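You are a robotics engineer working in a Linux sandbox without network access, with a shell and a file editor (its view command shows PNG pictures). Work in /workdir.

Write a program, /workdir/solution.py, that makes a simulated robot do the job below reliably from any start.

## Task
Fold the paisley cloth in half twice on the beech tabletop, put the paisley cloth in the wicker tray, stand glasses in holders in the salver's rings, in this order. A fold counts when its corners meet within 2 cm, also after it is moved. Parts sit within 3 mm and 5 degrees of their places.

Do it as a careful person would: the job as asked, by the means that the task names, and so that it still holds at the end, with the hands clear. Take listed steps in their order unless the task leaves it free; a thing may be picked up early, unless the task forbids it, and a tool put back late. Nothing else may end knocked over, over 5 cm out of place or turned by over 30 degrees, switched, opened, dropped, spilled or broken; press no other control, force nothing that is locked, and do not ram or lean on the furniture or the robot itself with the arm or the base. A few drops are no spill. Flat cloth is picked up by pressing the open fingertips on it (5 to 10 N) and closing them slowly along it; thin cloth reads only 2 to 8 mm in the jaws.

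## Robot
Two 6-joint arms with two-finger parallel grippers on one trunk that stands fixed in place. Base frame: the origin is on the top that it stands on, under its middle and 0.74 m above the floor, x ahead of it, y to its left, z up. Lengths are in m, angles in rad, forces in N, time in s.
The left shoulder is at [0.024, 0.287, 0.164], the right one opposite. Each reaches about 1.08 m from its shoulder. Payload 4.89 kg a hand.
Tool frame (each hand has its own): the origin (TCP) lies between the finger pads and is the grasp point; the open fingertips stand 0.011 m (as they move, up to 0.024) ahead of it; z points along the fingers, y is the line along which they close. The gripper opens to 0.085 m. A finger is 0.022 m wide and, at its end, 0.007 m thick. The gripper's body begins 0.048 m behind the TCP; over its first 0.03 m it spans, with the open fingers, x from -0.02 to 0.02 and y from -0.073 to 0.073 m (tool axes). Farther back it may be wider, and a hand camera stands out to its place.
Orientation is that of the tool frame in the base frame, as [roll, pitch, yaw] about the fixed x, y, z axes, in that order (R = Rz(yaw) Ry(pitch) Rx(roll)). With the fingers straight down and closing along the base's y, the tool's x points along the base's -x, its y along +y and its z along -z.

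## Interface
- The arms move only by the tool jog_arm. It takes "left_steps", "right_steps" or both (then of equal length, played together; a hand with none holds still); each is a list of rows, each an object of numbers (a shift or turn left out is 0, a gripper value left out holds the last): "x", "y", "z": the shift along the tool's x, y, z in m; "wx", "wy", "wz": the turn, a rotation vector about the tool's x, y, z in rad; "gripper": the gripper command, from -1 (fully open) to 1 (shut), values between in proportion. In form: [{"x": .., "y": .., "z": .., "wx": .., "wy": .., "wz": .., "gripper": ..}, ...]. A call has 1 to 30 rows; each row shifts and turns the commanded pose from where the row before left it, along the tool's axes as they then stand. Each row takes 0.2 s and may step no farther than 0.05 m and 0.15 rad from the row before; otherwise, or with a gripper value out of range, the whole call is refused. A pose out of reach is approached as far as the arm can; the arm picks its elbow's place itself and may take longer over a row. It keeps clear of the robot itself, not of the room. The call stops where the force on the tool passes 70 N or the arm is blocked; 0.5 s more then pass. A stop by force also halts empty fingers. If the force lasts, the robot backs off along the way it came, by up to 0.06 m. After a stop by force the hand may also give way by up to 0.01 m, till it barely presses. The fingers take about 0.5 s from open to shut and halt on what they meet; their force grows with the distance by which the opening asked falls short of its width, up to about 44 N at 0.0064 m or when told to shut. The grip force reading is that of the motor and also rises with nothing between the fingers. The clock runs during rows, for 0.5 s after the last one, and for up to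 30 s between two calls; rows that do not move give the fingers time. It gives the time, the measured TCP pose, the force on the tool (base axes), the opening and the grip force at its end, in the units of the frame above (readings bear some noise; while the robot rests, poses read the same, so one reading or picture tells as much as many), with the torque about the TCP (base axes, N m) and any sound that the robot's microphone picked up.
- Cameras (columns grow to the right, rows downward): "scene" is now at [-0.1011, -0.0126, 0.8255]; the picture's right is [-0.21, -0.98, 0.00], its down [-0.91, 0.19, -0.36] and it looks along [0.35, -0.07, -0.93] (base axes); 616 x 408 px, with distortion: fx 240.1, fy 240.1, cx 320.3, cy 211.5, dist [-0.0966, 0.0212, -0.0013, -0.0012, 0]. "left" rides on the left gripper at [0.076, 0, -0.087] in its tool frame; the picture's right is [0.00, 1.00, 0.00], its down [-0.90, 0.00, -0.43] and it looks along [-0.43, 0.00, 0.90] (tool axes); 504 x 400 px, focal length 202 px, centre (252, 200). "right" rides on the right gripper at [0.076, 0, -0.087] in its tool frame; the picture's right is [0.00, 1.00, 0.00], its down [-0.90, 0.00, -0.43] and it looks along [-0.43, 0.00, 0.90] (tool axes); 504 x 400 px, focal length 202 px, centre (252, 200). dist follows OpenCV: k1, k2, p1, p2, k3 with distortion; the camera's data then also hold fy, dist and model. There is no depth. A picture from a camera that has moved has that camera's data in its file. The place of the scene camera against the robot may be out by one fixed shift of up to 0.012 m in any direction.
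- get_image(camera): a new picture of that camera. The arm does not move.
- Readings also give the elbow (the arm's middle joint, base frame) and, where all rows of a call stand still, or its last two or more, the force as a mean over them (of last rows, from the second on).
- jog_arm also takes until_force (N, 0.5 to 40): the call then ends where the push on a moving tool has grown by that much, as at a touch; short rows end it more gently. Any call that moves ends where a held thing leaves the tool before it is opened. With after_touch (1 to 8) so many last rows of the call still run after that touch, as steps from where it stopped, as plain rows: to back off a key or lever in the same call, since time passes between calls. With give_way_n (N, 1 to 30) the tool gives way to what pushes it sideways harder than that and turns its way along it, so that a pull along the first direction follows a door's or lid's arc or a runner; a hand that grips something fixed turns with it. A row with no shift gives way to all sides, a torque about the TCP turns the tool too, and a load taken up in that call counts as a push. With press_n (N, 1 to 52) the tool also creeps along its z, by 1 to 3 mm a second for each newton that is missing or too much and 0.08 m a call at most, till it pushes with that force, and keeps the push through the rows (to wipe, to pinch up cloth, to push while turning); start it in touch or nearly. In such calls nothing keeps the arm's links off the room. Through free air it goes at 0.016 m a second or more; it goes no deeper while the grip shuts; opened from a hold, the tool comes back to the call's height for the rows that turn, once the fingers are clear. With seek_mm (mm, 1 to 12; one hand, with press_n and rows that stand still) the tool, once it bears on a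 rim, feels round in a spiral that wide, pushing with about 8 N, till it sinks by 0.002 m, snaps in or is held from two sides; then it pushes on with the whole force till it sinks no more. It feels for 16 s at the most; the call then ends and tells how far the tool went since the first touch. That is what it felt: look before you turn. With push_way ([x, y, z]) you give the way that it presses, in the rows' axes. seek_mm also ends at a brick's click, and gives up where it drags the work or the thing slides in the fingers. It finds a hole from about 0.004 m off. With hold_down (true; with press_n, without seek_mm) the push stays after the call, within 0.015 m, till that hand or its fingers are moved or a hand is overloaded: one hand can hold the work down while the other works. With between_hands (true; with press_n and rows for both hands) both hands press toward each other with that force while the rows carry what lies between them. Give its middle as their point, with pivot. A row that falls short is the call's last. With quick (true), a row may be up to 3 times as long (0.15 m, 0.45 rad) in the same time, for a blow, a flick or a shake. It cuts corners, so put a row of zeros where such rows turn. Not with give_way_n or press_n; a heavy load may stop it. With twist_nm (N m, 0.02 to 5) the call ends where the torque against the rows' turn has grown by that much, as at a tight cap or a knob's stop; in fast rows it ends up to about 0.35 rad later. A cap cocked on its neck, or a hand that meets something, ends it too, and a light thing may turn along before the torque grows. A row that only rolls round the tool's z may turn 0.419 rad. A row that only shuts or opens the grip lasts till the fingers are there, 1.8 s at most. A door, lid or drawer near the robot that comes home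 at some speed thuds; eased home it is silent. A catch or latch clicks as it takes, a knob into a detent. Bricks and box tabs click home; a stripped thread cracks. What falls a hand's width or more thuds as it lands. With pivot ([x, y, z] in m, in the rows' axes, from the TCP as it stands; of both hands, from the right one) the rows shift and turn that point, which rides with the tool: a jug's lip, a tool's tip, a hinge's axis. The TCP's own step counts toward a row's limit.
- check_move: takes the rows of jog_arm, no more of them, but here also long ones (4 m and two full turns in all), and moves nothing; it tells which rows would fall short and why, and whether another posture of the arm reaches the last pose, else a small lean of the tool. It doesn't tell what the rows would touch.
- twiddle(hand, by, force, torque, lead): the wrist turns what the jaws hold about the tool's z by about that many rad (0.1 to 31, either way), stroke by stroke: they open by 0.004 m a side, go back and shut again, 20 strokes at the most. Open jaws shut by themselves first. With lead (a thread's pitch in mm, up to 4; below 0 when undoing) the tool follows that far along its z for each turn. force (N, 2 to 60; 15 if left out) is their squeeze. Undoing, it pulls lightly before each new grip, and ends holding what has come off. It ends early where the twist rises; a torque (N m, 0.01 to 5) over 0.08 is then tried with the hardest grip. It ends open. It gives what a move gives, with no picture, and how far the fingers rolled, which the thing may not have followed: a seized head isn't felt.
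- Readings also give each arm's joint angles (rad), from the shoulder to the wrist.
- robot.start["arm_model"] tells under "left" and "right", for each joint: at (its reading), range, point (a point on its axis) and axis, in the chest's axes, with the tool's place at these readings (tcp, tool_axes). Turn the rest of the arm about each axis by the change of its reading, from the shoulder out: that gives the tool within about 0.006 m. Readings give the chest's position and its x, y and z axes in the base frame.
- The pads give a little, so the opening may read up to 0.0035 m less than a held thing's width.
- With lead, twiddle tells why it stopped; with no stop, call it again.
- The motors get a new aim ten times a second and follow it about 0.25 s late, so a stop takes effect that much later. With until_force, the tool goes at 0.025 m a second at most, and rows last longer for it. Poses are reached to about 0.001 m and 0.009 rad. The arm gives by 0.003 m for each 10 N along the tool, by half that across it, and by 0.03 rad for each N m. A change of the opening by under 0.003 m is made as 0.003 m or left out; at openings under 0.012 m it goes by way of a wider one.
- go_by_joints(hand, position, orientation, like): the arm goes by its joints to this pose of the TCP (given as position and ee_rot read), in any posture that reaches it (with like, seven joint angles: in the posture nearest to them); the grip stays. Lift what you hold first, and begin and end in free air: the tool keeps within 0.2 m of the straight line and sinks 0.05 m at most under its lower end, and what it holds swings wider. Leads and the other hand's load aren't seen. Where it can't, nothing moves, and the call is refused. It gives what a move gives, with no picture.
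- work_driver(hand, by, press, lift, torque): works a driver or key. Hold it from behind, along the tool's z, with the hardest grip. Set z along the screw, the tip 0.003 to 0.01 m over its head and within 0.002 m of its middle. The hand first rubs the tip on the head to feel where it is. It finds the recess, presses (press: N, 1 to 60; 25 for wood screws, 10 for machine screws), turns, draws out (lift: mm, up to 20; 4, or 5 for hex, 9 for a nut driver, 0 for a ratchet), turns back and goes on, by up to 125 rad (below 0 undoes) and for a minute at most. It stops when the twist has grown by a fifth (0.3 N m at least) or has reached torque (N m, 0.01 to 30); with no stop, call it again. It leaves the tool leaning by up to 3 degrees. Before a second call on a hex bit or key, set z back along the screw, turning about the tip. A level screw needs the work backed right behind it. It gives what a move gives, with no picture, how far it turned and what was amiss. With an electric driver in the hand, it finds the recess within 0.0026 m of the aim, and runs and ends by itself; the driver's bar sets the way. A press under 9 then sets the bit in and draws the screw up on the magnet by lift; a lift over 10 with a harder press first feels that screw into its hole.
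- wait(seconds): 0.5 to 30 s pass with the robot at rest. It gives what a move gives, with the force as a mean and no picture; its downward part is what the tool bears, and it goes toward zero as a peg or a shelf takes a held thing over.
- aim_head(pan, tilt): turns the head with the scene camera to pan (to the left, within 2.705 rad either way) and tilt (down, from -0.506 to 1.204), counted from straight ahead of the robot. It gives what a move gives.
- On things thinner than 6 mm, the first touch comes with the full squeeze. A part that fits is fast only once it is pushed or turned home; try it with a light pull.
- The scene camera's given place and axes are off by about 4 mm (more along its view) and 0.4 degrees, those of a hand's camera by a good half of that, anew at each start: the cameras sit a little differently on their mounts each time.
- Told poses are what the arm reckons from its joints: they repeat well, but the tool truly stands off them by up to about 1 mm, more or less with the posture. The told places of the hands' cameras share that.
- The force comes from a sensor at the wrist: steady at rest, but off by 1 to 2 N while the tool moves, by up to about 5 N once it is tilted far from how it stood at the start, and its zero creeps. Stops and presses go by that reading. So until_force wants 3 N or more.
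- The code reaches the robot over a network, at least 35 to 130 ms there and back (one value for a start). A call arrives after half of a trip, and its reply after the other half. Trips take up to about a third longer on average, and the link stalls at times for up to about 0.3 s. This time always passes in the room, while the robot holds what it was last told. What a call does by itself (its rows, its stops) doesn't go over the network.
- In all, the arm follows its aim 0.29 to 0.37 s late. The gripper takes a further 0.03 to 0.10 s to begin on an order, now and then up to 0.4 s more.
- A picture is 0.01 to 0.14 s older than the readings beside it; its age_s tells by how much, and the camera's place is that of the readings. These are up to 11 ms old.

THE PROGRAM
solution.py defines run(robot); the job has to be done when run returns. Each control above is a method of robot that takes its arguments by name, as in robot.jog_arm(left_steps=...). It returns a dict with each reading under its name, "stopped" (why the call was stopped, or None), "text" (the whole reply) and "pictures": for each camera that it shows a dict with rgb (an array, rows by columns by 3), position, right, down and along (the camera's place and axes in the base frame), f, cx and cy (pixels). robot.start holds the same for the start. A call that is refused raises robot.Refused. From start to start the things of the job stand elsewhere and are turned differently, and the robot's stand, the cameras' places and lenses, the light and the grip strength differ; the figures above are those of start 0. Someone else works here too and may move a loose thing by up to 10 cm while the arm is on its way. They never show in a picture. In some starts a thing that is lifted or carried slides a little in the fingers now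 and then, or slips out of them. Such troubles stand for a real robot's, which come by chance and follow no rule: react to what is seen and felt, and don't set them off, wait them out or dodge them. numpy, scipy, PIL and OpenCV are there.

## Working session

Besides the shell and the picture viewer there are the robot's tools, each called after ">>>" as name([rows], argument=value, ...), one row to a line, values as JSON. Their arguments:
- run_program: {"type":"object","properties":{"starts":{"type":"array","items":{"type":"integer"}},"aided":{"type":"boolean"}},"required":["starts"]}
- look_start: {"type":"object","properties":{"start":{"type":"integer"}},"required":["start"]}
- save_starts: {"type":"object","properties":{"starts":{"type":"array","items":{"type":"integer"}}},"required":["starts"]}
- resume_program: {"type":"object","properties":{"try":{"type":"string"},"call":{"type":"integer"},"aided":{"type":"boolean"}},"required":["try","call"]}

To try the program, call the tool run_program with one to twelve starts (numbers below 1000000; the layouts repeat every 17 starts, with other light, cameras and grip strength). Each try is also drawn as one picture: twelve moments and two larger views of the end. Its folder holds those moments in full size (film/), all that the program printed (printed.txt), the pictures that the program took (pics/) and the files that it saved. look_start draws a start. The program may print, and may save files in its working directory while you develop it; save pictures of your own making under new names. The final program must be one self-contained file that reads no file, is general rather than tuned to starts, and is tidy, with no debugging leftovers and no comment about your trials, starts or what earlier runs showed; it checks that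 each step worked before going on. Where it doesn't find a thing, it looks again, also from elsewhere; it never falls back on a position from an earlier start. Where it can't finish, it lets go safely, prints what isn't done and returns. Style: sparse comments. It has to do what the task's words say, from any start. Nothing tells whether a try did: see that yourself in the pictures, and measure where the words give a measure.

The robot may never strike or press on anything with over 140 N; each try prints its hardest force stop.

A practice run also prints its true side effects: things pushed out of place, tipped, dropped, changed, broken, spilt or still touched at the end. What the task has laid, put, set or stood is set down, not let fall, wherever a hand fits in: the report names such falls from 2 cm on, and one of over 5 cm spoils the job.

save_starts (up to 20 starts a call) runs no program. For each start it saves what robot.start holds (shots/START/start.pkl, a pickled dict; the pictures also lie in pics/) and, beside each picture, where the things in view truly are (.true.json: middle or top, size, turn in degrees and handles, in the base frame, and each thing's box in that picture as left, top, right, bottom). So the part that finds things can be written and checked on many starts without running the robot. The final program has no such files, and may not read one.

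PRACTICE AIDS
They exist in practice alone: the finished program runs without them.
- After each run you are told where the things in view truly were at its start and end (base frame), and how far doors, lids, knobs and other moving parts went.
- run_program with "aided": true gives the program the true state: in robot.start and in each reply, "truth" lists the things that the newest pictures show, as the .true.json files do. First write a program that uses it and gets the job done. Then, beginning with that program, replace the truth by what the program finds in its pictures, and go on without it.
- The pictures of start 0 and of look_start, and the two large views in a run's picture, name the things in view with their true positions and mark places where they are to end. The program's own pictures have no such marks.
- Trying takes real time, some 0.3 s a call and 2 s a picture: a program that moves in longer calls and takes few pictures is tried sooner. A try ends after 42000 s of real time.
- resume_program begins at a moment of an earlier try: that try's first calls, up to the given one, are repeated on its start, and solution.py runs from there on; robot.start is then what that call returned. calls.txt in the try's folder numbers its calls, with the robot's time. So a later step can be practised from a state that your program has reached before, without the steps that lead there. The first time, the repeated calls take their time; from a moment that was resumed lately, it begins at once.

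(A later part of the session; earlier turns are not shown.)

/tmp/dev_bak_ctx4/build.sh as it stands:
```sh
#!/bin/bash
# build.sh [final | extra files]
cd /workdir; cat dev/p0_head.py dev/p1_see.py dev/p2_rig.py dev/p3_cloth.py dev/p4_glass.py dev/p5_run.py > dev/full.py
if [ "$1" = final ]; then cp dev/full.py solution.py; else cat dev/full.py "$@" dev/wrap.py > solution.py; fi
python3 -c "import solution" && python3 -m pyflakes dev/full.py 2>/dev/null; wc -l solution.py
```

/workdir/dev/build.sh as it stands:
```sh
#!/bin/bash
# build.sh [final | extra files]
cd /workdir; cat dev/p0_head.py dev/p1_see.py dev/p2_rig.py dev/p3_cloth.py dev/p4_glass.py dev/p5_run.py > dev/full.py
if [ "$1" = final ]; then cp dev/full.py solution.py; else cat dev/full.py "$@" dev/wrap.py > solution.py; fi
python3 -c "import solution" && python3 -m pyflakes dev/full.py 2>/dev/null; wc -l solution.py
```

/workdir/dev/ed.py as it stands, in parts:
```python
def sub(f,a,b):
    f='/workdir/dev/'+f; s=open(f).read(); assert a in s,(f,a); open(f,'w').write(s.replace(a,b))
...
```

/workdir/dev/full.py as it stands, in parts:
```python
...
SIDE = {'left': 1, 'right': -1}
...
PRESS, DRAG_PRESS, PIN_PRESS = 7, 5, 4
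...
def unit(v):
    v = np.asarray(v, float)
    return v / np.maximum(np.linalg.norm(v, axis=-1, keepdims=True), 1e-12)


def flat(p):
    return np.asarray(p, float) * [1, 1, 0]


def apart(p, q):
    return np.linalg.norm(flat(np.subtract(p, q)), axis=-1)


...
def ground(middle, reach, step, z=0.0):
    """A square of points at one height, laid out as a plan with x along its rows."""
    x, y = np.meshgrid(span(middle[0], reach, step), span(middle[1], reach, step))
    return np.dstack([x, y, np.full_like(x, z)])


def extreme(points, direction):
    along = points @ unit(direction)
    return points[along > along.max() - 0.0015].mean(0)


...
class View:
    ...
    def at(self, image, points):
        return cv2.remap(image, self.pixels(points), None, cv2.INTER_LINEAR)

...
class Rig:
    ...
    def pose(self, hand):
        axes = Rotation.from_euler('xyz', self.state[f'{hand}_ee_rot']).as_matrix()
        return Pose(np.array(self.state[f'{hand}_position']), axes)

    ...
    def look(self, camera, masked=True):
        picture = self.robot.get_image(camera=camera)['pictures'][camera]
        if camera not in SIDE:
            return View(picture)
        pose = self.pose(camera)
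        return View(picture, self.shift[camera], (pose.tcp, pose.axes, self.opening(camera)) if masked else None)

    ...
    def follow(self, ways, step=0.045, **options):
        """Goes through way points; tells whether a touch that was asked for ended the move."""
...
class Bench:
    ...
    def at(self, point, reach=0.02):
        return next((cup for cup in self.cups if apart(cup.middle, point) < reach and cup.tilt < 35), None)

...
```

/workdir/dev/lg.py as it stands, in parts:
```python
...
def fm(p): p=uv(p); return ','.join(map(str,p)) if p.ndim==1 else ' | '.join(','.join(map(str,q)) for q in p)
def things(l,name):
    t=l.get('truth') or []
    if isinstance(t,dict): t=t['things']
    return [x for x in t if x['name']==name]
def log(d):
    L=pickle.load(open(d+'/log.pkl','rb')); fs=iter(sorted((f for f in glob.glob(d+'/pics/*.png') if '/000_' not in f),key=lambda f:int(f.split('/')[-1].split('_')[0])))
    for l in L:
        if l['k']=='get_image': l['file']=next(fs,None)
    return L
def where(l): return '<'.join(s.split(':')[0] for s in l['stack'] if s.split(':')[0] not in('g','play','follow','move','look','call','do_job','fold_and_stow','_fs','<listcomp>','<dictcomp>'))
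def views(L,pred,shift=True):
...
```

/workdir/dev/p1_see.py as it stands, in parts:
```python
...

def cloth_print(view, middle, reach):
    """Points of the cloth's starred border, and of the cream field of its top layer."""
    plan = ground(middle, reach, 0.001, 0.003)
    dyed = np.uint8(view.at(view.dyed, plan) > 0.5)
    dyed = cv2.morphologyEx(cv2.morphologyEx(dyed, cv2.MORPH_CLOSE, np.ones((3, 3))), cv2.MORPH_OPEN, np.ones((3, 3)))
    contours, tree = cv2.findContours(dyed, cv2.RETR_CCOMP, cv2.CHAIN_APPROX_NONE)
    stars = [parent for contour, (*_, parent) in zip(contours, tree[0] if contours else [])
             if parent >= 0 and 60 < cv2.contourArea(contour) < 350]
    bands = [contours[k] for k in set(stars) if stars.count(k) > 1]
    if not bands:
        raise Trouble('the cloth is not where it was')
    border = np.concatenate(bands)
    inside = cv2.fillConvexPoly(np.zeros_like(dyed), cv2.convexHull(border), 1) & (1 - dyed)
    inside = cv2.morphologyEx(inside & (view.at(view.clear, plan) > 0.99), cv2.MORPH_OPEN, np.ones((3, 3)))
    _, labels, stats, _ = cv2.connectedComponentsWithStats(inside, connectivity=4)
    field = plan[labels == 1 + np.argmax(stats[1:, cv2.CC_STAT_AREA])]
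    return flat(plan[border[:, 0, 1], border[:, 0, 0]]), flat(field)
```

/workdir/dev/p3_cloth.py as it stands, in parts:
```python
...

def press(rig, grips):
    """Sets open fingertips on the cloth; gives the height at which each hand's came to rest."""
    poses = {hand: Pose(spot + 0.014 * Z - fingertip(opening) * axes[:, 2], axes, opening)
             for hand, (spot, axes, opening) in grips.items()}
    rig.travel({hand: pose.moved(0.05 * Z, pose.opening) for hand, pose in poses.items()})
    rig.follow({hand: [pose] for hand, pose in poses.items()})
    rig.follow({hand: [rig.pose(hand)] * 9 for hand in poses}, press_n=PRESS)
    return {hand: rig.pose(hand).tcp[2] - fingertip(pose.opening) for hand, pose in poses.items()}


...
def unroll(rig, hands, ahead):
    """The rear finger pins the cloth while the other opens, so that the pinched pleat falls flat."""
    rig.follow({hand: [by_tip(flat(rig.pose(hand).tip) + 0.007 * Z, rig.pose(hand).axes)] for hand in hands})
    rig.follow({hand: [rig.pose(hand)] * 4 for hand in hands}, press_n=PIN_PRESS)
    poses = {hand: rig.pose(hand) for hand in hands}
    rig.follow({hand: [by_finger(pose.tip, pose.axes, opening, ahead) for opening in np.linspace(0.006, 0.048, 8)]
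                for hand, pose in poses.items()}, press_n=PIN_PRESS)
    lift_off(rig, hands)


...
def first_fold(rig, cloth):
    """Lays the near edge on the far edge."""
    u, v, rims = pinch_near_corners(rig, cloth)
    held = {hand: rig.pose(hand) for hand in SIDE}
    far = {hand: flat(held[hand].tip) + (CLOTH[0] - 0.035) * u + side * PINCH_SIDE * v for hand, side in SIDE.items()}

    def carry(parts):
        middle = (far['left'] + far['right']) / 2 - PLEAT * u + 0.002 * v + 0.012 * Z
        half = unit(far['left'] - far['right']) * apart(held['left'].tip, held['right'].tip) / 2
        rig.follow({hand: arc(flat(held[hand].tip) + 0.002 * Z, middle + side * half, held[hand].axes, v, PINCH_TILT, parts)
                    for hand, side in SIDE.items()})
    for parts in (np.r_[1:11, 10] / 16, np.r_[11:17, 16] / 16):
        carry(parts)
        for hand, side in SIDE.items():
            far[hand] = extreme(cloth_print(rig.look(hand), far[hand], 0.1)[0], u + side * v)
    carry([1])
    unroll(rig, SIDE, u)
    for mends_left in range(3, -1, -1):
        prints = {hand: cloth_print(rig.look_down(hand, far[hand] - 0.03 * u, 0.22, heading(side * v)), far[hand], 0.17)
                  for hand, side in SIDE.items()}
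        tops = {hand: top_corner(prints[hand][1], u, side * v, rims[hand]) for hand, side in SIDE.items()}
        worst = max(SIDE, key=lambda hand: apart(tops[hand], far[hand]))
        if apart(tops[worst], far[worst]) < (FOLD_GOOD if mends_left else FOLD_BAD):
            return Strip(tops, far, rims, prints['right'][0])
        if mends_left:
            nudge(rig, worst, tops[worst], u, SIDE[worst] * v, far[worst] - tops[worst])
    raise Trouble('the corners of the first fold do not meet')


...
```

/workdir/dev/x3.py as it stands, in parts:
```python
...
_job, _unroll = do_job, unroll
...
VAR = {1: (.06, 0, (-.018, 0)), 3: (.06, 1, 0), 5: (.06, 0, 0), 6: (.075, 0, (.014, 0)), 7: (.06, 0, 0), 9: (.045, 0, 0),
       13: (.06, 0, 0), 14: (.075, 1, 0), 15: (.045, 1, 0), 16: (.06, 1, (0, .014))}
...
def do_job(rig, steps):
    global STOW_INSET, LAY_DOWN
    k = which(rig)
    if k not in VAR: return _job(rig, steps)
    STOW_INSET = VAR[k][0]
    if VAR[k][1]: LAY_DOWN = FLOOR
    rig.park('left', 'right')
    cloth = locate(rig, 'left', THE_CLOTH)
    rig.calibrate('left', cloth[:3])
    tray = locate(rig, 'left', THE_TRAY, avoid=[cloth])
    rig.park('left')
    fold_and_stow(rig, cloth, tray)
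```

View /tmp/m.png

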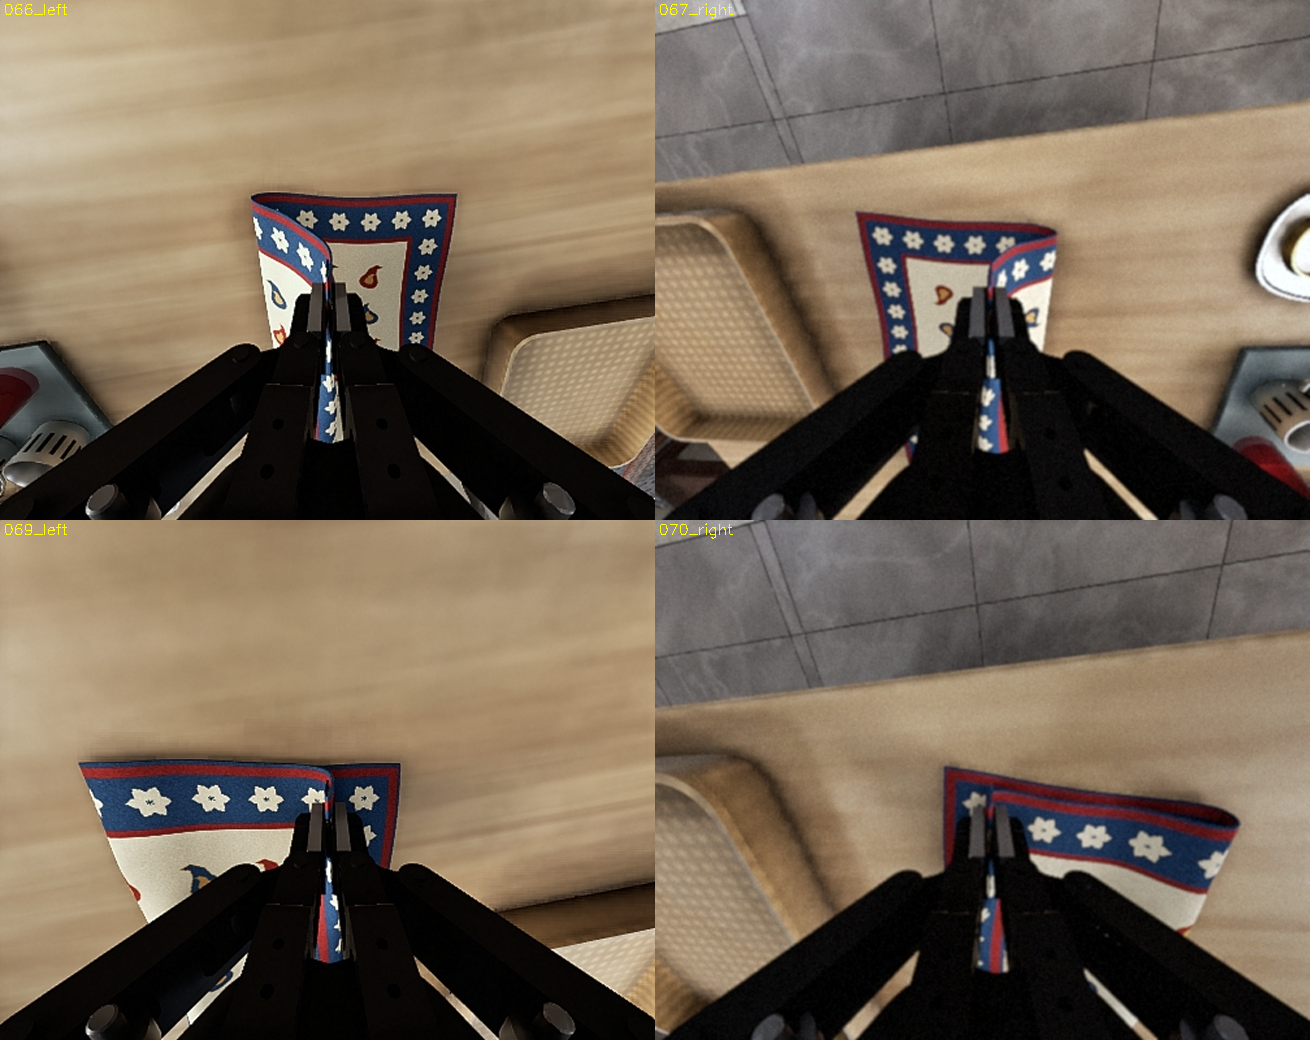

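```bash
cd /workdir/dev; cat tl.py; cat > t20.py <<'E'
from lg import *
from tl import *
def dyed_corner(view, guess, direction):
    plan = ground(guess, 0.03, 0.001, 0.001)
    dyed = cv2.morphologyEx(np.uint8(view.at(view.dyed, plan) > 0.5), cv2.MORPH_OPEN, np.ones((3, 3)))
    return flat(extreme(plan[dyed > 0], direction)) if dyed.any() else guess
for d in '1 2 3 4 5 6 7 9 13 14 16'.split():
    L=log(f'runs/019_start{d}')
    pred=lambda l: where(l).startswith('first_fold')
    ls=[l for l in L if l['k']=='get_image' and pred(l)]
    vs=views(L,pred); out=[]
    for l,view in zip(ls,vs):
        c=np.array(things(l,'paisley cloth')[0]['own_corners']); v=unit(flat(c[2]-c[1])); u=np.cross(v,Z)
        h=l['kw']['camera']; t=c[2] if h=='left' else c[1]
        e=dyed_corner(view,t+[.005,.005,0],u+SIDE[h]*v)
        out.append(h[0]+' %.1f,%.1f'%tuple(1000*(e-t)@np.c_[u,v]))
    print(d,out)
E
python3 t20.py; python3 a2.py runs/019_start15 40 140 | cut -c1-220
```

```text
import sys,time; sys.path.insert(0,'/workdir/dev')
import cam
from cam import load,runlog,true_cups,zoom,sheet,proj
for f in ('p0_head','p1_see','p2_rig','p3_cloth','p4_glass'): exec(open(f'/workdir/dev/{f}.py').read())
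def mkview(l,shift=(0,0,0)):
    d=load(l['file']); return View(d,shift,None if l['cam']=='scene' else (*l['pose'],l['w']))
def truth(l,name): return [t for t in l['truth'] if t['name']==name]
1 ['l -2.4,-2.7', 'r -2.6,4.1', 'l -1.6,-0.8']
2 ['l -1.8,-3.3', 'r -2.9,2.2', 'l -1.4,-1.0', 'r -1.9,1.8']
3 ['l -0.5,-4.3', 'r -3.2,3.3', 'l -0.3,-2.9', 'r -2.9,2.2']
4 ['l -0.9,-4.1', 'r -1.2,1.1', 'l 0.7,-3.9', 'r -1.9,0.2']
5 ['l -2.3,-6.0', 'r -2.8,3.7', 'l -1.4,-3.9']
6 ['l -2.3,-2.8', 'r -1.5,3.6', 'l -3.1,-0.6']
7 ['l -2.5,-4.1', 'r -2.9,3.7', 'l -3.1,-3.4']
9 ['l -1.6,-3.4', 'r -1.4,3.9', 'l -1.0,-3.9']
13 ['l -0.5,-5.0', 'r -2.6,2.6', 'l -0.0,-4.0']
14 ['l -1.5,-3.5', 'r -2.2,3.0', 'l -1.5,-3.3', 'r -1.6,2.1']
16 ['l -2.7,-2.4', 'r -1.2,4.2', 'l -3.7,-0.3', 'r -1.9,3.3']
40 73.2 look_down<locate 189,-416,1 | 490,-431,1 | 514,-29,1 | 214,-14,1 w 85.1 85.1 -611,-290,300  
41 73.2 look_down<locate  w 85.1 85.1 -611,-290,300 051_left.png 
43 76.8 look_down<locate  w 85.1 85.1 -611,-290,300  
44 76.8 look_down<locate  w 85.1 85.1 -611,-290,300 055_left.png 
45 85.3 travel<park  w 85.1 85.1 -611,-290,300  
47 92.2 look_down<calibrate  w 85.1 85.1 103,-814,215  
48 96.7 look_down<calibrate  w 85.1 85.1 450,-297,177  
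49 96.7 look_down<calibrate  w 85.1 85.1 450,-297,177 062_right.png 
51 100.6 look_down<calibrate  w 85.1 85.1 371,-289,173  
52 100.6 look_down<calibrate  w 85.1 85.1 371,-289,173 066_right.png 
54 107.2 look_down<calibrate  w 85.1 85.1 340,-139,173  
55 107.2 look_down<calibrate  w 85.1 85.1 340,-139,173 070_right.png 
57 115.2 look_down<find_table  w 85.1 85.1 342,-450,154  
58 116.2 look_down<find_table  w 85.1 85.1 342,-450,154  
59 116.2 look_down<find_table  w 85.1 85.1 342,-450,154 075_right.png 
61 118.2 look_down<find_table  w 85.1 85.1 335,-519,153  
62 118.2 look_down<find_table  w 85.1 85.1 335,-519,153 078_right.png 
63 125.1 travel<pinch_near_corners  w 46.5 46.0 196,-364,149  
64 125.1 pinch_near_corners<first_fold  w 46.5 46.0 196,-364,149 081_left.png 
65 125.1 pinch_near_corners<first_fold  w 46.5 46.0 196,-364,149 082_right.png 
66 128.0 travel<press  w 46.5 46.0 205,-395,86  
67 129.1 press<pinch_near_corners  w 46.5 46.0 206,-395,36  
68 131.7 press<pinch_near_corners  w 46.5 46.5 206,-395,22  
   press {'left': np.float64(0.006539999999999997), 'right': np.float64(0.0007399999999999976)}
69 132.9 lift_off<pinch_near_corners  w 46.5 46.0 206,-395,90  
70 135.7 travel<press  w 70.4 69.9 408,-378,79  
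71 136.9 press<drag  w 70.4 69.9 408,-378,30  
72 139.5 press<drag  w 70.4 70.4 408,-378,17  
   press {'left': np.float64(0.004100000000000003), 'right': np.float64(0.0016000000000000007)}
73 140.8 drag<pinch_near_corners 221,-433,1 | 518,-432,1 | 522,-28,1 | 220,-30,1 w 70.4 70.4 436,-380,17  
74 142.0 lift_off<drag 220,-433,1 | 519,-431,1 | 522,-28,1 | 220,-30,1 w 70.4 69.9 436,-380,85  
75 144.6 travel<pinch_near_corners  w 46.5 46.0 223,-376,150  
76 144.6 pinch_near_corners<first_fold  w 46.5 46.0 223,-376,150 095_left.png 
77 144.6 pinch_near_corners<first_fold  w 46.5 46.0 223,-376,150 096_right.png 
78 147.4 travel<press  w 46.5 46.0 235,-412,85  
79 148.7 press<pinch_near_corners  w 46.5 46.0 235,-411,36  
80 151.4 press<pinch_near_corners 221,-433,1 | 519,-431,1 | 522,-28,1 | 220,-30,1 w 46.5 46.7 235,-412,22  
   press {'left': np.float64(0.006239999999999999), 'right': np.float64(0.0006399999999999982)}
81 152.6 lift_off<pinch_near_corners 221,-434,1 | 519,-431,1 | 522,-28,1 | 220,-30,1 w 46.5 46.0 234,-411,90  
82 155.3 travel<press  w 70.4 69.9 438,-395,80  
83 156.5 press<drag  w 70.4 69.9 437,-395,30  
84 159.0 press<drag  w 70.4 70.4 437,-395,17  
   press {'left': np.float64(0.005800000000000003), 'right': np.float64(0.0016000000000000007)}
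85 160.4 drag<pinch_near_corners 252,-451,1 | 547,-431,1 | 523,-28,1 | 223,-49,1 w 70.4 70.4 464,-397,17  
86 161.6 lift_off<drag 250,-452,1 | 546,-430,1 | 524,-28,1 | 223,-49,1 w 70.4 69.9 464,-397,85  
87 164.2 travel<pinch_near_corners  w 46.5 46.0 253,-394,151  
88 164.2 pinch_near_corners<first_fold  w 46.5 46.0 253,-394,151 110_left.png 
89 164.2 pinch_near_corners<first_fold  w 46.5 46.0 253,-394,151 111_right.png 
90 166.9 travel<pinch_near_corners  w 46.5 46.0 250,-407,150  
91 166.9 pinch_near_corners<first_fold  w 46.5 46.0 250,-407,150 113_left.png 
92 166.9 pinch_near_corners<first_fold  w 46.5 46.0 250,-407,150 114_right.png 
93 169.7 travel<press  w 46.5 46.0 263,-428,86  
94 170.9 press<pinch_near_corners  w 46.5 46.0 263,-428,35  
95 173.5 press<pinch_near_corners 250,-451,1 | 546,-430,1 | 524,-28,1 | 223,-49,1 w 46.5 46.5 264,-427,22  
   press {'left': np.float64(0.006939999999999998), 'right': np.float64(0.0007399999999999976)}
96 174.6 lift_off<pinch_near_corners  w 46.5 46.0 263,-428,90  
97 177.4 travel<press  w 70.4 69.9 462,-385,80  
98 178.6 press<drag  w 70.4 69.9 462,-385,30  
99 181.2 press<drag 250,-451,1 | 547,-430,1 | 524,-28,1 | 223,-49,1 w 70.4 70.8 463,-386,17  
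   press {'left': np.float64(0.005800000000000003), 'right': np.float64(0.001400000000000002)}
100 182.6 drag<pinch_near_corners 285,-466,-1 | 575,-425,1 | 525,-25,1 | 227,-67,1 w 70.4 70.8 490,-384,17  
101 183.8 lift_off<drag 282,-466,-2 | 575,-425,1 | 525,-25,1 | 227,-67,1 w 70.4 69.9 490,-384,85  
102 186.3 travel<pinch_near_corners  w 46.5 46.0 278,-407,150  
103 186.3 pinch_near_corners<first_fold  w 46.5 46.0 278,-407,150 127_left.png 
104 186.3 pinch_near_corners<first_fold  w 46.5 46.0 278,-407,150 128_right.png 
105 189.0 travel<pinch_near_corners  w 46.5 46.0 278,-423,150  
106 189.0 pinch_near_corners<first_fold  w 46.5 46.0 278,-423,150 130_left.png 
107 189.0 pinch_near_corners<first_fold  w 46.5 46.0 278,-423,150 131_right.png 
108 191.9 travel<press  w 46.5 46.0 294,-441,86  
109 193.1 press<pinch_near_corners  w 46.5 46.0 293,-441,35  
110 195.6 press<pinch_near_corners 283,-467,-1 | 575,-425,1 | 525,-25,1 | 227,-67,1 w 46.5 46.7 294,-441,22  
   press {'left': np.float64(0.006239999999999999), 'right': np.float64(0.00033999999999999655)}
111 196.8 lift_off<pinch_near_corners 282,-466,-2 | 576,-424,1 | 525,-25,1 | 227,-67,1 w 46.5 46.0 294,-441,90  
112 199.6 travel<press  w 70.4 69.9 489,-385,80  
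113 200.7 press<drag  w 70.4 69.9 489,-387,30  
114 203.3 press<drag  w 70.4 70.8 490,-386,17  
   press {'left': np.float64(0.006700000000000001), 'right': np.float64(0.0010000000000000009)}
115 204.7 drag<pinch_near_corners 318,-478,-6 | 588,-419,4 | 529,-24,1 | 233,-85,1 w 70.4 70.4 516,-384,17  
116 205.8 lift_off<drag 316,-477,-7 | 588,-419,4 | 528,-23,1 | 233,-85,1 w 70.4 69.9 517,-383,84  
117 208.4 travel<pinch_near_corners  w 46.5 46.0 306,-420,151  
118 208.4 pinch_near_corners<first_fold  w 46.5 46.0 306,-420,151 144_left.png 
119 208.4 pinch_near_corners<first_fold  w 46.5 46.0 306,-420,151 145_right.png 
120 211.1 travel<pinch_near_corners  w 46.5 46.0 310,-435,150  
121 211.1 pinch_near_corners<first_fold  w 46.5 46.0 310,-435,150 147_left.png 
122 211.1 pinch_near_corners<first_fold  w 46.5 46.0 310,-435,150 148_right.png 
123 214.0 travel<press  w 46.5 46.0 323,-455,86  
124 215.2 press<pinch_near_corners  w 46.5 46.0 323,-455,35  
125 218.0 press<pinch_near_corners 316,-479,-5 | 588,-419,4 | 528,-23,1 | 233,-85,1 w 46.5 46.5 324,-455,22  
   press {'left': np.float64(0.006939999999999998), 'right': np.float64(0.0005399999999999988)}
126 219.1 lift_off<pinch_near_corners 316,-477,-8 | 588,-419,4 | 528,-23,1 | 233,-85,1 w 46.5 46.0 323,-455,90  
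127 221.9 travel<press  w 70.4 69.9 515,-387,79  
128 223.1 press<drag  w 70.4 69.9 514,-386,30  
129 225.6 press<drag  w 70.4 70.8 514,-387,17  
   press {'left': np.float64(0.0029000000000000033), 'right': np.float64(0.0012000000000000031)}
130 227.0 drag<pinch_near_corners 342,-474,-3 | 595,-416,1 | 554,-20,1 | 258,-80,1 w 70.4 70.4 541,-381,17  
131 228.2 lift_off<drag 341,-474,-4 | 595,-416,1 | 554,-20,1 | 258,-80,1 w 70.4 69.9 542,-381,85  
   TROUBLE pinch_near_corners the corners of the cloth could not be pinched up
   TROUBLE first_fold the corners of the cloth could not be pinched up
132 229.7 grip<let_go  w 85.1 69.9 542,-381,85  
133 231.1 let_go  w 85.1 69.9 542,-381,85  
134 232.7 grip<let_go  w 85.1 85.1 542,-381,85  
135 234.1 let_go  w 85.1 85.1 541,-381,150  
```

```bash
cd /workdir/dev; python3 - <<'E'
from lg import *
L=log('runs/019_start15'); st={}
for l in L:
    st.update(l)
    if l['k']=='jog_arm' and (l['n']<12 or 44<l['n']<84):
        print(l['n'],where(l)[:28],l['kw'],'L',fm(st['left_position']),st['left_force'],st['left_torque'],np.round(st['left_ee_rot'],2),'R',st['right_force'],l.get('stopped'))
print(st['left_joint angles'],st['left_elbow'])
E
ls /workdir/runs/019_start15/film
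```

```text
1 travel<park {} L 572,542,304 [-0.2, -0.2, -0.1] [0.02, -0.02, 0.0] [-3.14 -0.   -1.42] R [0.1, -0.5, -0.1] None
2 travel<park {} L 491,581,300 [0.6, -0.2, 1.1] [0.04, 0.11, 0.0] [-3.14  0.   -1.22] R [0.1, -0.8, 0.0] None
5 look_down<locate {} L 366,-238,253 [0.8, -0.5, 0.9] [0.07, 0.12, 0.0] [-3.14  0.    2.75] R [0.1, -0.9, 0.2] None
6 look_down<locate {} L 367,-237,253 [0.6, -0.2, 1.0] [0.03, 0.08, 0.0] [-3.14  0.    2.75] R [0.2, -1.0, 0.1] None
9 look_down<locate {} L 346,-233,253 [0.8, -0.3, 0.5] [0.06, 0.12, 0.01] [-3.14  0.    1.52] R [0.1, -1.0, 0.0] None
45 travel<park {} L 493,582,301 [0.2, 0.0, 1.6] [0.01, 0.02, -0.01] [ 3.14  0.   -1.22] R [0.0, -1.1, 0.0] None
47 look_down<calibrate {} L 493,582,301 [0.4, 0.5, 1.7] [-0.06, 0.06, -0.01] [ 3.14  0.   -1.22] R [-0.2, 0.0, 0.8] None
48 look_down<calibrate {} L 493,582,301 [0.1, 0.3, 1.8] [-0.04, 0.02, -0.02] [ 3.14  0.   -1.22] R [-0.1, -0.8, -0.3] None
51 look_down<calibrate {} L 494,581,301 [0.4, 0.4, 1.7] [-0.03, 0.06, -0.01] [ 3.14  0.   -1.22] R [0.1, 0.0, -0.5] None
54 look_down<calibrate {} L 494,581,301 [0.2, 0.3, 1.8] [-0.04, 0.03, -0.01] [ 3.14  0.   -1.22] R [-0.2, -0.8, 0.0] None
57 look_down<find_table {} L 494,581,301 [0.5, 0.2, 1.5] [-0.02, 0.07, -0.01] [ 3.14  0.   -1.22] R [-0.5, -0.1, -0.4] None
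58 look_down<find_table {} L 494,581,301 [0.3, 0.1, 2.0] [-0.01, 0.04, -0.01] [ 3.14  0.   -1.22] R [-0.4, 0.0, -0.2] None
61 look_down<find_table {} L 494,581,301 [0.3, 0.5, 1.9] [-0.04, 0.04, -0.02] [ 3.14  0.   -1.22] R [-0.2, 0.2, -0.3] None
63 travel<pinch_near_corners<fi {} L 217,-45,153 [-0.1, 0.7, 1.0] [-0.1, -0.01, 0.0] [3.1  0.   2.29] R [0.7, -0.2, -0.5] None
66 travel<press<pinch_near_corn {} L 229,-38,86 [0.3, 0.0, 1.4] [-0.01, 0.04, 0.01] [ 3.1  -0.    2.29] R [0.2, -0.4, -0.3] None
67 press<pinch_near_corners<fir {} L 229,-38,36 [-0.2, 0.5, 1.3] [-0.09, -0.04, 0.02] [3.1  0.   2.28] R [0.3, 0.2, -0.4] None
68 press<pinch_near_corners<fir {'press_n': 7} L 229,-38,28 [-0.2, -0.2, 1.1] [0.0, -0.03, 0.02] [3.1  0.01 2.28] R [-1.3, 0.0, 6.5] None
69 lift_off<pinch_near_corners< {} L 229,-37,98 [-0.4, 0.4, 0.2] [-0.07, -0.06, -0.02] [3.1  0.01 2.28] R [-0.5, 0.0, -0.8] None
70 travel<press<drag<pinch_near {} L 428,-81,80 [-0.5, 0.7, 1.5] [-0.11, -0.06, 0.01] [-3.14 -0.    2.3 ] R [-0.1, -0.1, 1.0] None
71 press<drag<pinch_near_corner {} L 428,-81,29 [0.1, 0.9, 1.4] [-0.12, -0.02, 0.02] [3.14 0.   2.28] R [0.0, -0.4, -0.1] None
72 press<drag<pinch_near_corner {'press_n': 7} L 428,-81,20 [-0.3, 0.5, 1.0] [-0.07, -0.04, 0.01] [3.14 0.01 2.29] R [-0.4, -0.1, 6.0] None
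73 drag<pinch_near_corners<firs {'press_n': 5} L 456,-83,18 [-0.4, -0.7, 0.6] [0.08, -0.08, 0.0] [-3.14 -0.    2.3 ] R [-1.1, -1.5, 4.3] None
74 lift_off<drag<pinch_near_cor {} L 455,-82,88 [0.4, -0.1, 0.7] [0.02, 0.04, -0.01] [-3.14 -0.    2.3 ] R [0.1, -0.5, -0.9] None
75 travel<pinch_near_corners<fi {} L 244,-57,150 [0.2, 0.3, 0.9] [-0.04, 0.01, 0.0] [ 3.1  -0.    2.29] R [-0.2, -0.3, 0.0] None
78 travel<press<pinch_near_corn {} L 237,-53,85 [0.2, -0.1, 1.2] [0.02, 0.02, 0.03] [ 3.1  -0.    2.29] R [0.0, -0.6, -0.1] None
79 press<pinch_near_corners<fir {} L 237,-54,36 [0.1, 0.2, 1.7] [-0.02, 0.02, 0.01] [3.1  0.01 2.29] R [-0.2, 0.2, 0.3] None
80 press<pinch_near_corners<fir {'press_n': 7} L 237,-54,28 [-0.1, 0.1, 1.2] [0.0, -0.02, 0.03] [3.1  0.01 2.29] R [-2.0, -0.7, 7.1] None
81 lift_off<pinch_near_corners< {} L 237,-53,98 [0.0, 0.1, 0.7] [-0.01, -0.01, 0.0] [3.1  0.01 2.29] R [-0.7, 0.0, -0.5] None
82 travel<press<drag<pinch_near {} L 436,-97,80 [-0.4, 0.4, 1.5] [-0.07, -0.07, 0.02] [ 3.14 -0.    2.29] R [-0.6, 0.0, -0.1] None
83 press<drag<pinch_near_corner {} L 435,-96,29 [0.0, 0.4, 1.7] [-0.06, -0.02, 0.02] [3.14 0.   2.3 ] R [0.5, -0.2, 0.1] None
[0.014, -0.237, 0.0, 2.3, 2.065, 1.569, -0.578] [-0.0401, 0.4141, 0.5769]
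00_0s.png
01_18s.png
02_38s.png
03_44s.png
04_63s.png
05_85s.png
06_107s.png
07_132s.png
08_155s.png
09_173s.png
10_208s.png
11_234s.png
```

View /workdir/runs/019_start15/film.png

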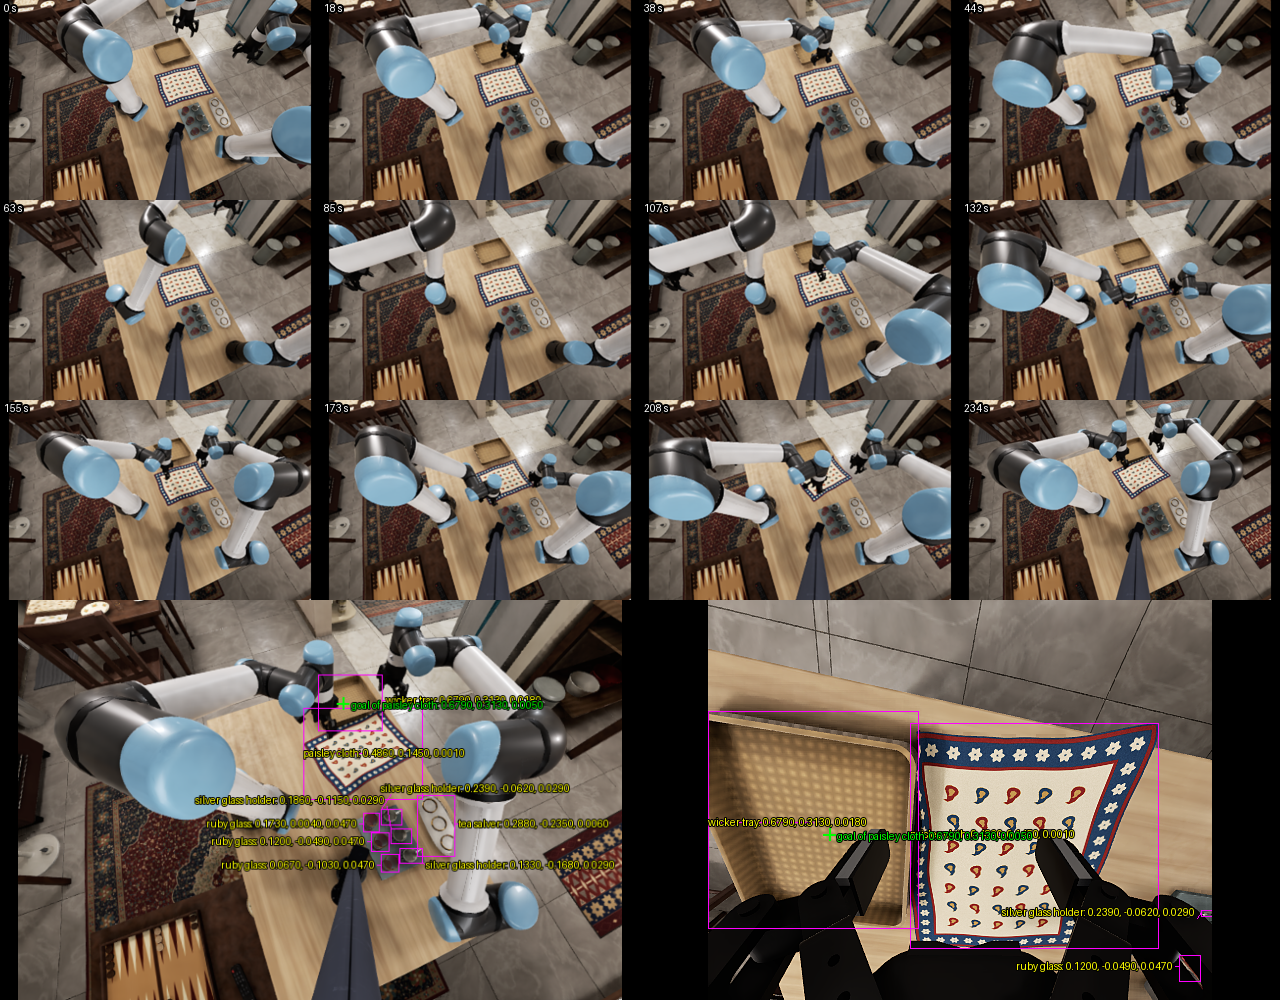

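```bash
cd /workdir/dev; python3 - <<'E'
from lg import *
import glob
for d in sorted(glob.glob('runs/01[469]_start*')):
    try: L=log(d)
    except Exception as e: continue
    st={}; F={'left':[], 'right':[]}
    for l in L:
        st.update(l)
        if l['k']=='jog_arm' and where(l).startswith(('look_down','travel')):
            for h in F: F[h].append((st['time'],st[h+'_force'][2]))
    out=[]
    for h in F:
        a=np.array(F[h]); parts=np.array_split(a[:,1],6)
        out.append(h[0]+' '+' '.join('%4.1f'%np.median(p) for p in parts))
    print(d[5:].ljust(12),'t=%4d'%st['time'],' | '.join(out))
E
```

```text
014_start0   t= 522 l  0.1  0.1  0.5  0.3  0.2  0.3 | r  0.2  0.0 -0.5 -0.6 -0.6 -0.6
014_start12  t= 647 l -0.5 -0.2 -0.1  0.0 -0.2 -0.3 | r -0.3 -0.1  0.0  0.0  0.0 -0.1
014_start13  t= 146 l  0.1  0.3  0.4  0.6  0.7  0.5 | r  0.0  0.0  0.0 -0.1  0.0  0.0
014_start2   t= 139 l  0.1  0.3  0.2  0.3  0.2  0.3 | r -0.3 -0.4 -0.5 -0.4 -0.3 -0.3
014_start3   t= 141 l  0.3  0.3  0.3  0.6  0.4  0.3 | r -0.8 -0.8 -0.7 -0.7 -0.7 -0.7
014_start4   t= 138 l  0.2  0.2  0.2  0.3  0.2  0.3 | r -0.4 -0.3 -0.4 -0.6 -0.4 -0.3
014_start5   t= 174 l -0.3  0.0  0.0  0.0  0.0  0.2 | r -0.1  0.0 -0.1 -0.1  0.0  0.1
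014_start8   t= 132 l  0.3  0.5  0.3  0.3  0.2  0.2 | r -0.3 -0.5 -0.6 -0.6 -0.6 -0.6
016_start1   t= 236 l  0.0  0.1 -0.1 -0.2  0.2 -0.5 | r  0.4  0.5  0.3  0.0  0.1  0.3
016_start13  t= 180 l  0.3  0.2  0.0  0.3  0.2  0.5 | r  0.0  0.0  0.1  0.0 -0.1  0.1
016_start14  t= 214 l  0.0 -0.2 -0.2  0.2 -0.1  0.1 | r -0.2 -0.1  0.3 -0.1  0.1  0.4
016_start15  t= 215 l  0.7  0.6  1.6  1.7  1.4  1.4 | r  0.1  0.1 -0.1  0.0  0.1 -0.3
016_start16  t= 244 l -0.4 -0.7 -0.5 -0.6 -0.2 -0.6 | r -0.3 -0.2 -0.3 -0.3 -0.2  0.0
016_start2   t= 624 l  0.2  0.3  0.5  0.4  0.4  0.3 | r -0.5 -0.4 -0.3 -0.4 -0.5 -0.7
016_start3   t= 251 l  0.3  0.3  0.8  0.8  0.8  0.7 | r -1.0 -1.0 -0.9 -0.8 -0.6 -0.4
016_start4   t= 156 l  0.1  0.2  0.3  0.2  0.3  0.6 | r -0.3 -0.3 -0.4 -0.5 -0.5 -0.6
016_start5   t= 190 l  0.0  0.0 -0.2 -0.1 -0.1 -0.2 | r  0.1  0.1 -0.3 -0.1  0.1 -0.1
016_start6   t= 200 l -0.2 -0.4 -0.2 -0.1 -0.1 -0.2 | r -0.1 -0.4 -0.6 -0.3 -0.4 -0.1
016_start7   t= 344 l  0.2  0.2  0.2  0.2  0.2  0.3 | r -0.2 -0.1  0.1  0.2  0.3  0.4
016_start9   t= 206 l -0.5 -0.5 -0.6 -0.6 -0.5 -0.4 | r -0.2 -0.1 -0.1  0.1  0.2  0.7
019_start1   t= 145 l  0.0 -0.1  0.2 -0.1 -0.5  0.0 | r  0.1  0.2  0.3  0.2  0.1  0.3
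019_start13  t= 159 l  0.1 -0.0  0.4  0.4  0.5  0.6 | r -0.2  0.1  0.1  0.1 -0.1  0.2
019_start14  t= 117 l  0.2 -0.1 -0.1 -0.1 -0.1 -0.1 | r  0.0  0.3  0.2  0.3  0.0  0.2
019_start15  t= 234 l  0.9  0.9  1.7  1.5  1.3  1.5 | r  0.1  0.1  0.0 -0.3 -0.1  0.3
019_start16  t= 160 l -0.5 -0.5 -0.4 -0.5 -0.5 -0.3 | r -0.2 -0.3 -0.3 -0.3 -0.5 -0.3
019_start2   t= 193 l  0.1  0.0  0.3  0.2  0.1  0.2 | r -0.3 -0.5 -0.6 -0.5 -0.1 -0.3
019_start3   t= 154 l  0.2  0.1  0.4  0.5  0.6  0.9 | r -1.2 -1.3 -1.2 -1.1 -0.9 -0.6
019_start4   t= 170 l  0.3  0.1  0.2  0.1  0.2  0.1 | r -0.5 -0.7 -0.7 -0.6  0.0  0.5
019_start5   t= 147 l -0.2 -0.2 -0.1 -0.1 -0.2 -0.2 | r  0.0  0.1 -0.3 -0.2 -0.1  0.1
019_start6   t= 159 l -0.3 -0.2 -0.2 -0.1 -0.2  0.2 | r  0.0 -0.1 -0.5 -0.5 -0.7 -0.1
019_start7   t= 166 l -0.1  0.1  0.1  0.5  0.6  0.4 | r -0.4 -0.2 -0.2 -0.1 -0.1  0.2
019_start9   t= 161 l -0.7 -0.8 -0.7 -0.8 -0.6 -0.2 | r -0.1 -0.1 -0.3  0.1  0.1  0.5
```

```bash
cd /workdir/dev; python3 - <<'E'
from lg import *
import glob
for d in sorted(glob.glob('runs/01[6]_start*')):
    L=log(d)
    st={}; out=[]; prev=None
    for l in L:
        if l['k']=='jog_arm' and 'press_n' in l['kw']:
            out.append('%s%d:'%(where(l)[:3],l['kw']['press_n'])+'/'.join('%.1f'%l[h+'_force'][2] for h in('left','right') if l[h+'_position'][2]<.06))
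        st.update(l)
    print(d[9:].ljust(8),' '.join(out))
E
```

```text
start1   pre7:9.1/6.8 gri7:29.3/8.7 unr4:4.2/4.2 unr4:1.4/2.5 pre7:6.7/6.8 dra5:4.9/5.5 pre7:7.8 dra5:5.0 pre7:7.3 dra5:5.6
start13  pre7:6.5/6.6 gri7:1.6/3.7
start14  pre7:7.1/6.4 gri7:1.7/14.5 unr4:1.3/2.8 unr4:2.4/3.1 pre7:7.6/7.9 dra5:5.9/4.6 pre7:7.6 dra5:5.1 pre7:6.0 dra5:5.0
start15  pre7:0.9/6.9 pre7:1.4/6.4 dra5:1.1/4.3 pre7:1.0/6.5 pre7:1.0/5.8 dra5:1.6/4.9 pre7:1.6/5.9 pre7:1.7/6.7 dra5:0.9/6.4 pre7:1.8/7.7 gri7:7.4/10.3
start16  pre7:7.0/6.5 gri7:0.5/3.2 unr4:4.1/3.2 unr4:4.3/0.5 pre7:6.1/7.4 dra5:4.4/4.8 pre7:6.6 dra5:4.9 pre7:7.2 dra5:5.2
start2   
start3   pre7:10.1/7.5 gri7:3.2/13.6 pre7:9.2/6.7 dra5:6.7/5.8 pre7:7.2 dra5:5.3 pre7:8.3 dra5:4.5
start4   
start5   pre7:6.5/6.6 gri7:1.3/3.5 unr4:3.4/2.9 unr4:1.2/2.0 pre7:7.0/7.1 dra5:6.1/4.7
start6   pre7:6.7/8.0 gri7:0.5/8.0 unr4:4.5/3.1 unr4:0.3/0.4 pre7:7.4/5.8 dra5:4.0/5.6
start7   pre7:9.5/9.4 gri7:18.7/5.7 unr4:4.7/3.9 unr4:0.6/2.8 pre7:7.5 gri7:6.4 gri4:2.7 pre7:7.2 gri7:9.8 gri4:4.8 pre7:6.5 gri7:8.2 gri4:1.7 pre7:6.7/6.5 dra5:6.0/4.9 pre7:6.1 dra5:5.4 pre7:7.4 dra5:5.3
start9   pre7:7.4/6.5 pre7:6.9/6.3 dra5:5.5/4.5 pre7:8.7/9.1 gri7:0.8/2.5 unr4:2.2/1.8 unr4:3.3/3.1 pre7:7.5/7.1 dra5:5.9/4.7
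```

```bash
cd /workdir/dev; cat ed.py; python3 - <<'E'
from ed import *
sub('p1_see.py','''def cloth_print(view, middle, reach):
    """Points of the cloth's starred border, and of the cream field of its top layer."""
    plan = ground(middle, reach, 0.001, 0.003)
    dyed = np.uint8(view.at(view.dyed, plan) > 0.5)
    dyed = cv2.morphologyEx(cv2.morphologyEx(dyed, cv2.MORPH_CLOSE, np.ones((3, 3))), cv2.MORPH_OPEN, np.ones((3, 3)))
''','''def dyed_plan(view, middle, reach):
    plan = ground(middle, reach, 0.001, 0.003)
    dyed = cv2.morphologyEx(np.uint8(view.at(view.dyed, plan) > 0.5), cv2.MORPH_CLOSE, np.ones((3, 3)))
    return plan, cv2.morphologyEx(dyed, cv2.MORPH_OPEN, np.ones((3, 3)))


def border_corner(view, guess, direction):
    """Follows a corner of the cloth's border that the fingers may partly hide."""
    plan, dyed = dyed_plan(view, guess, 0.04)
    if not dyed.any():
        return guess
    labels = cv2.connectedComponents(dyed)[1]
    nearest = np.argmin(apart(plan, guess - 0.008 * unit(direction)) + (dyed == 0))
    return flat(extreme(plan[labels == labels.flat[nearest]], direction))


def cloth_print(view, middle, reach):
    """Points of the cloth's starred border, and of the cream field of its top layer."""
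    plan, dyed = dyed_plan(view, middle, reach)
''')
sub('p3_cloth.py','''        for hand, side in SIDE.items():
            far[hand] = extreme(cloth_print(rig.look(hand), far[hand], 0.1)[0], u + side * v)
''','''        far = {hand: border_corner(rig.look(hand), far[hand], u + side * v) for hand, side in SIDE.items()}
''')
sub('p3_cloth.py','''def press(rig, grips):''','''def bear(rig, hands, force, rows):
    """Creeps down until every hand is felt to press."""
    for _ in range(5):
        rig.follow({hand: [rig.pose(hand)] * rows for hand in hands}, press_n=force)
        if min(rig.state[f'{hand}_force'][2] for hand in hands) > 0.65 * force:
            return


def press(rig, grips):''')
sub('p3_cloth.py','''    rig.follow({hand: [rig.pose(hand)] * 9 for hand in poses}, press_n=PRESS)
''','''    bear(rig, poses, PRESS, 8)
''')
sub('p3_cloth.py','''    rig.follow({hand: [rig.pose(hand)] * 4 for hand in hands}, press_n=PIN_PRESS)
''','''    bear(rig, hands, PIN_PRESS, 4)
''')
E
cat > t20.py <<'E'
from lg import *
from tl import *
for d in '1 2 3 4 5 6 7 9 13 14 16'.split():
    L=log(f'runs/019_start{d}')
    pred=lambda l: where(l).startswith('first_fold')
    ls=[l for l in L if l['k']=='get_image' and pred(l)]
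    vs=views(L,pred); out=[]
    for l,view in zip(ls,vs):
        c=np.array(things(l,'paisley cloth')[0]['own_corners']); v=unit(flat(c[2]-c[1])); u=np.cross(v,Z)
        h=l['kw']['camera']; t=c[2] if h=='left' else c[1]
        es=np.array([border_corner(view,t+a*u+b*v,u+SIDE[h]*v) for a in(-.015,0,.015) for b in (-.012,0,.012)])
        e=1000*(es-t)@np.c_[u,v]
        out.append(h[0]+' %.1f,%.1f'%tuple(np.median(e,0))+' ±%.1f'%np.ptp(e,axis=0).max())
    print(d,out)
E
python3 t20.py
```

```text
def sub(f,a,b):
    f='/workdir/dev/'+f; s=open(f).read(); assert a in s,(f,a); open(f,'w').write(s.replace(a,b))
def cut(f,a,b,new):
    f='/workdir/dev/'+f; s=open(f).read(); i=s.index(a); j=s.index(b,i) if b else len(s); open(f,'w').write(s[:i]+new+s[j:])
1 ['l -3.4,-1.8 ±0.3', 'r -3.5,3.1 ±0.6', 'l -2.5,0.3 ±0.9']
2 ['l -3.0,-2.7 ±0.8', 'r -4.1,1.4 ±0.6', 'l -2.0,-0.1 ±0.8', 'r -2.6,1.0 ±0.5']
3 ['l -2.2,-4.0 ±0.6', 'r -4.5,2.6 ±0.7', 'l -1.0,-1.7 ±0.8', 'r -3.7,1.2 ±0.8']
4 ['l -2.1,-3.8 ±0.7', 'r -2.5,0.7 ±1.0', 'l -0.1,-2.8 ±1.1', 'r -2.0,-1.0 ±0.9']
5 ['l -3.7,-5.6 ±0.7', 'r -4.0,2.9 ±1.0', 'l -2.7,-3.3 ±0.9']
6 ['l -3.9,-2.3 ±0.7', 'r -2.3,2.8 ±0.5', 'l -3.9,0.3 ±1.3']
7 ['l -3.7,-4.4 ±0.5', 'r -4.5,3.4 ±0.7', 'l -3.5,-2.1 ±0.8']
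9 ['l -2.6,-2.7 ±0.8', 'r -2.3,3.4 ±0.8', 'l -1.8,-3.1 ±0.7']
13 ['l -2.0,-4.6 ±0.7', 'r -4.0,2.4 ±0.8', 'l -1.2,-3.5 ±1.5']
14 ['l -3.1,-3.3 ±1.0', 'r -3.6,2.8 ±0.8', 'l -2.0,-2.6 ±0.6', 'r -2.3,1.2 ±0.5']
16 ['l -3.8,-1.5 ±0.5', 'r -2.7,3.7 ±0.9', 'l -4.5,0.5 ±0.7', 'r -2.8,2.7 ±1.1']
```

```bash
cd /workdir/dev; python3 - <<'E'
from ed import *
sub('x3.py','''    if k not in VAR: return _job(rig, steps)
''','''    if k not in VAR:
        globals()['fold_and_stow'] = lambda *a: None
        return _job(rig, steps)
''')
E
./build.sh dev/x3.py
```

```text
1576 solution.py
```

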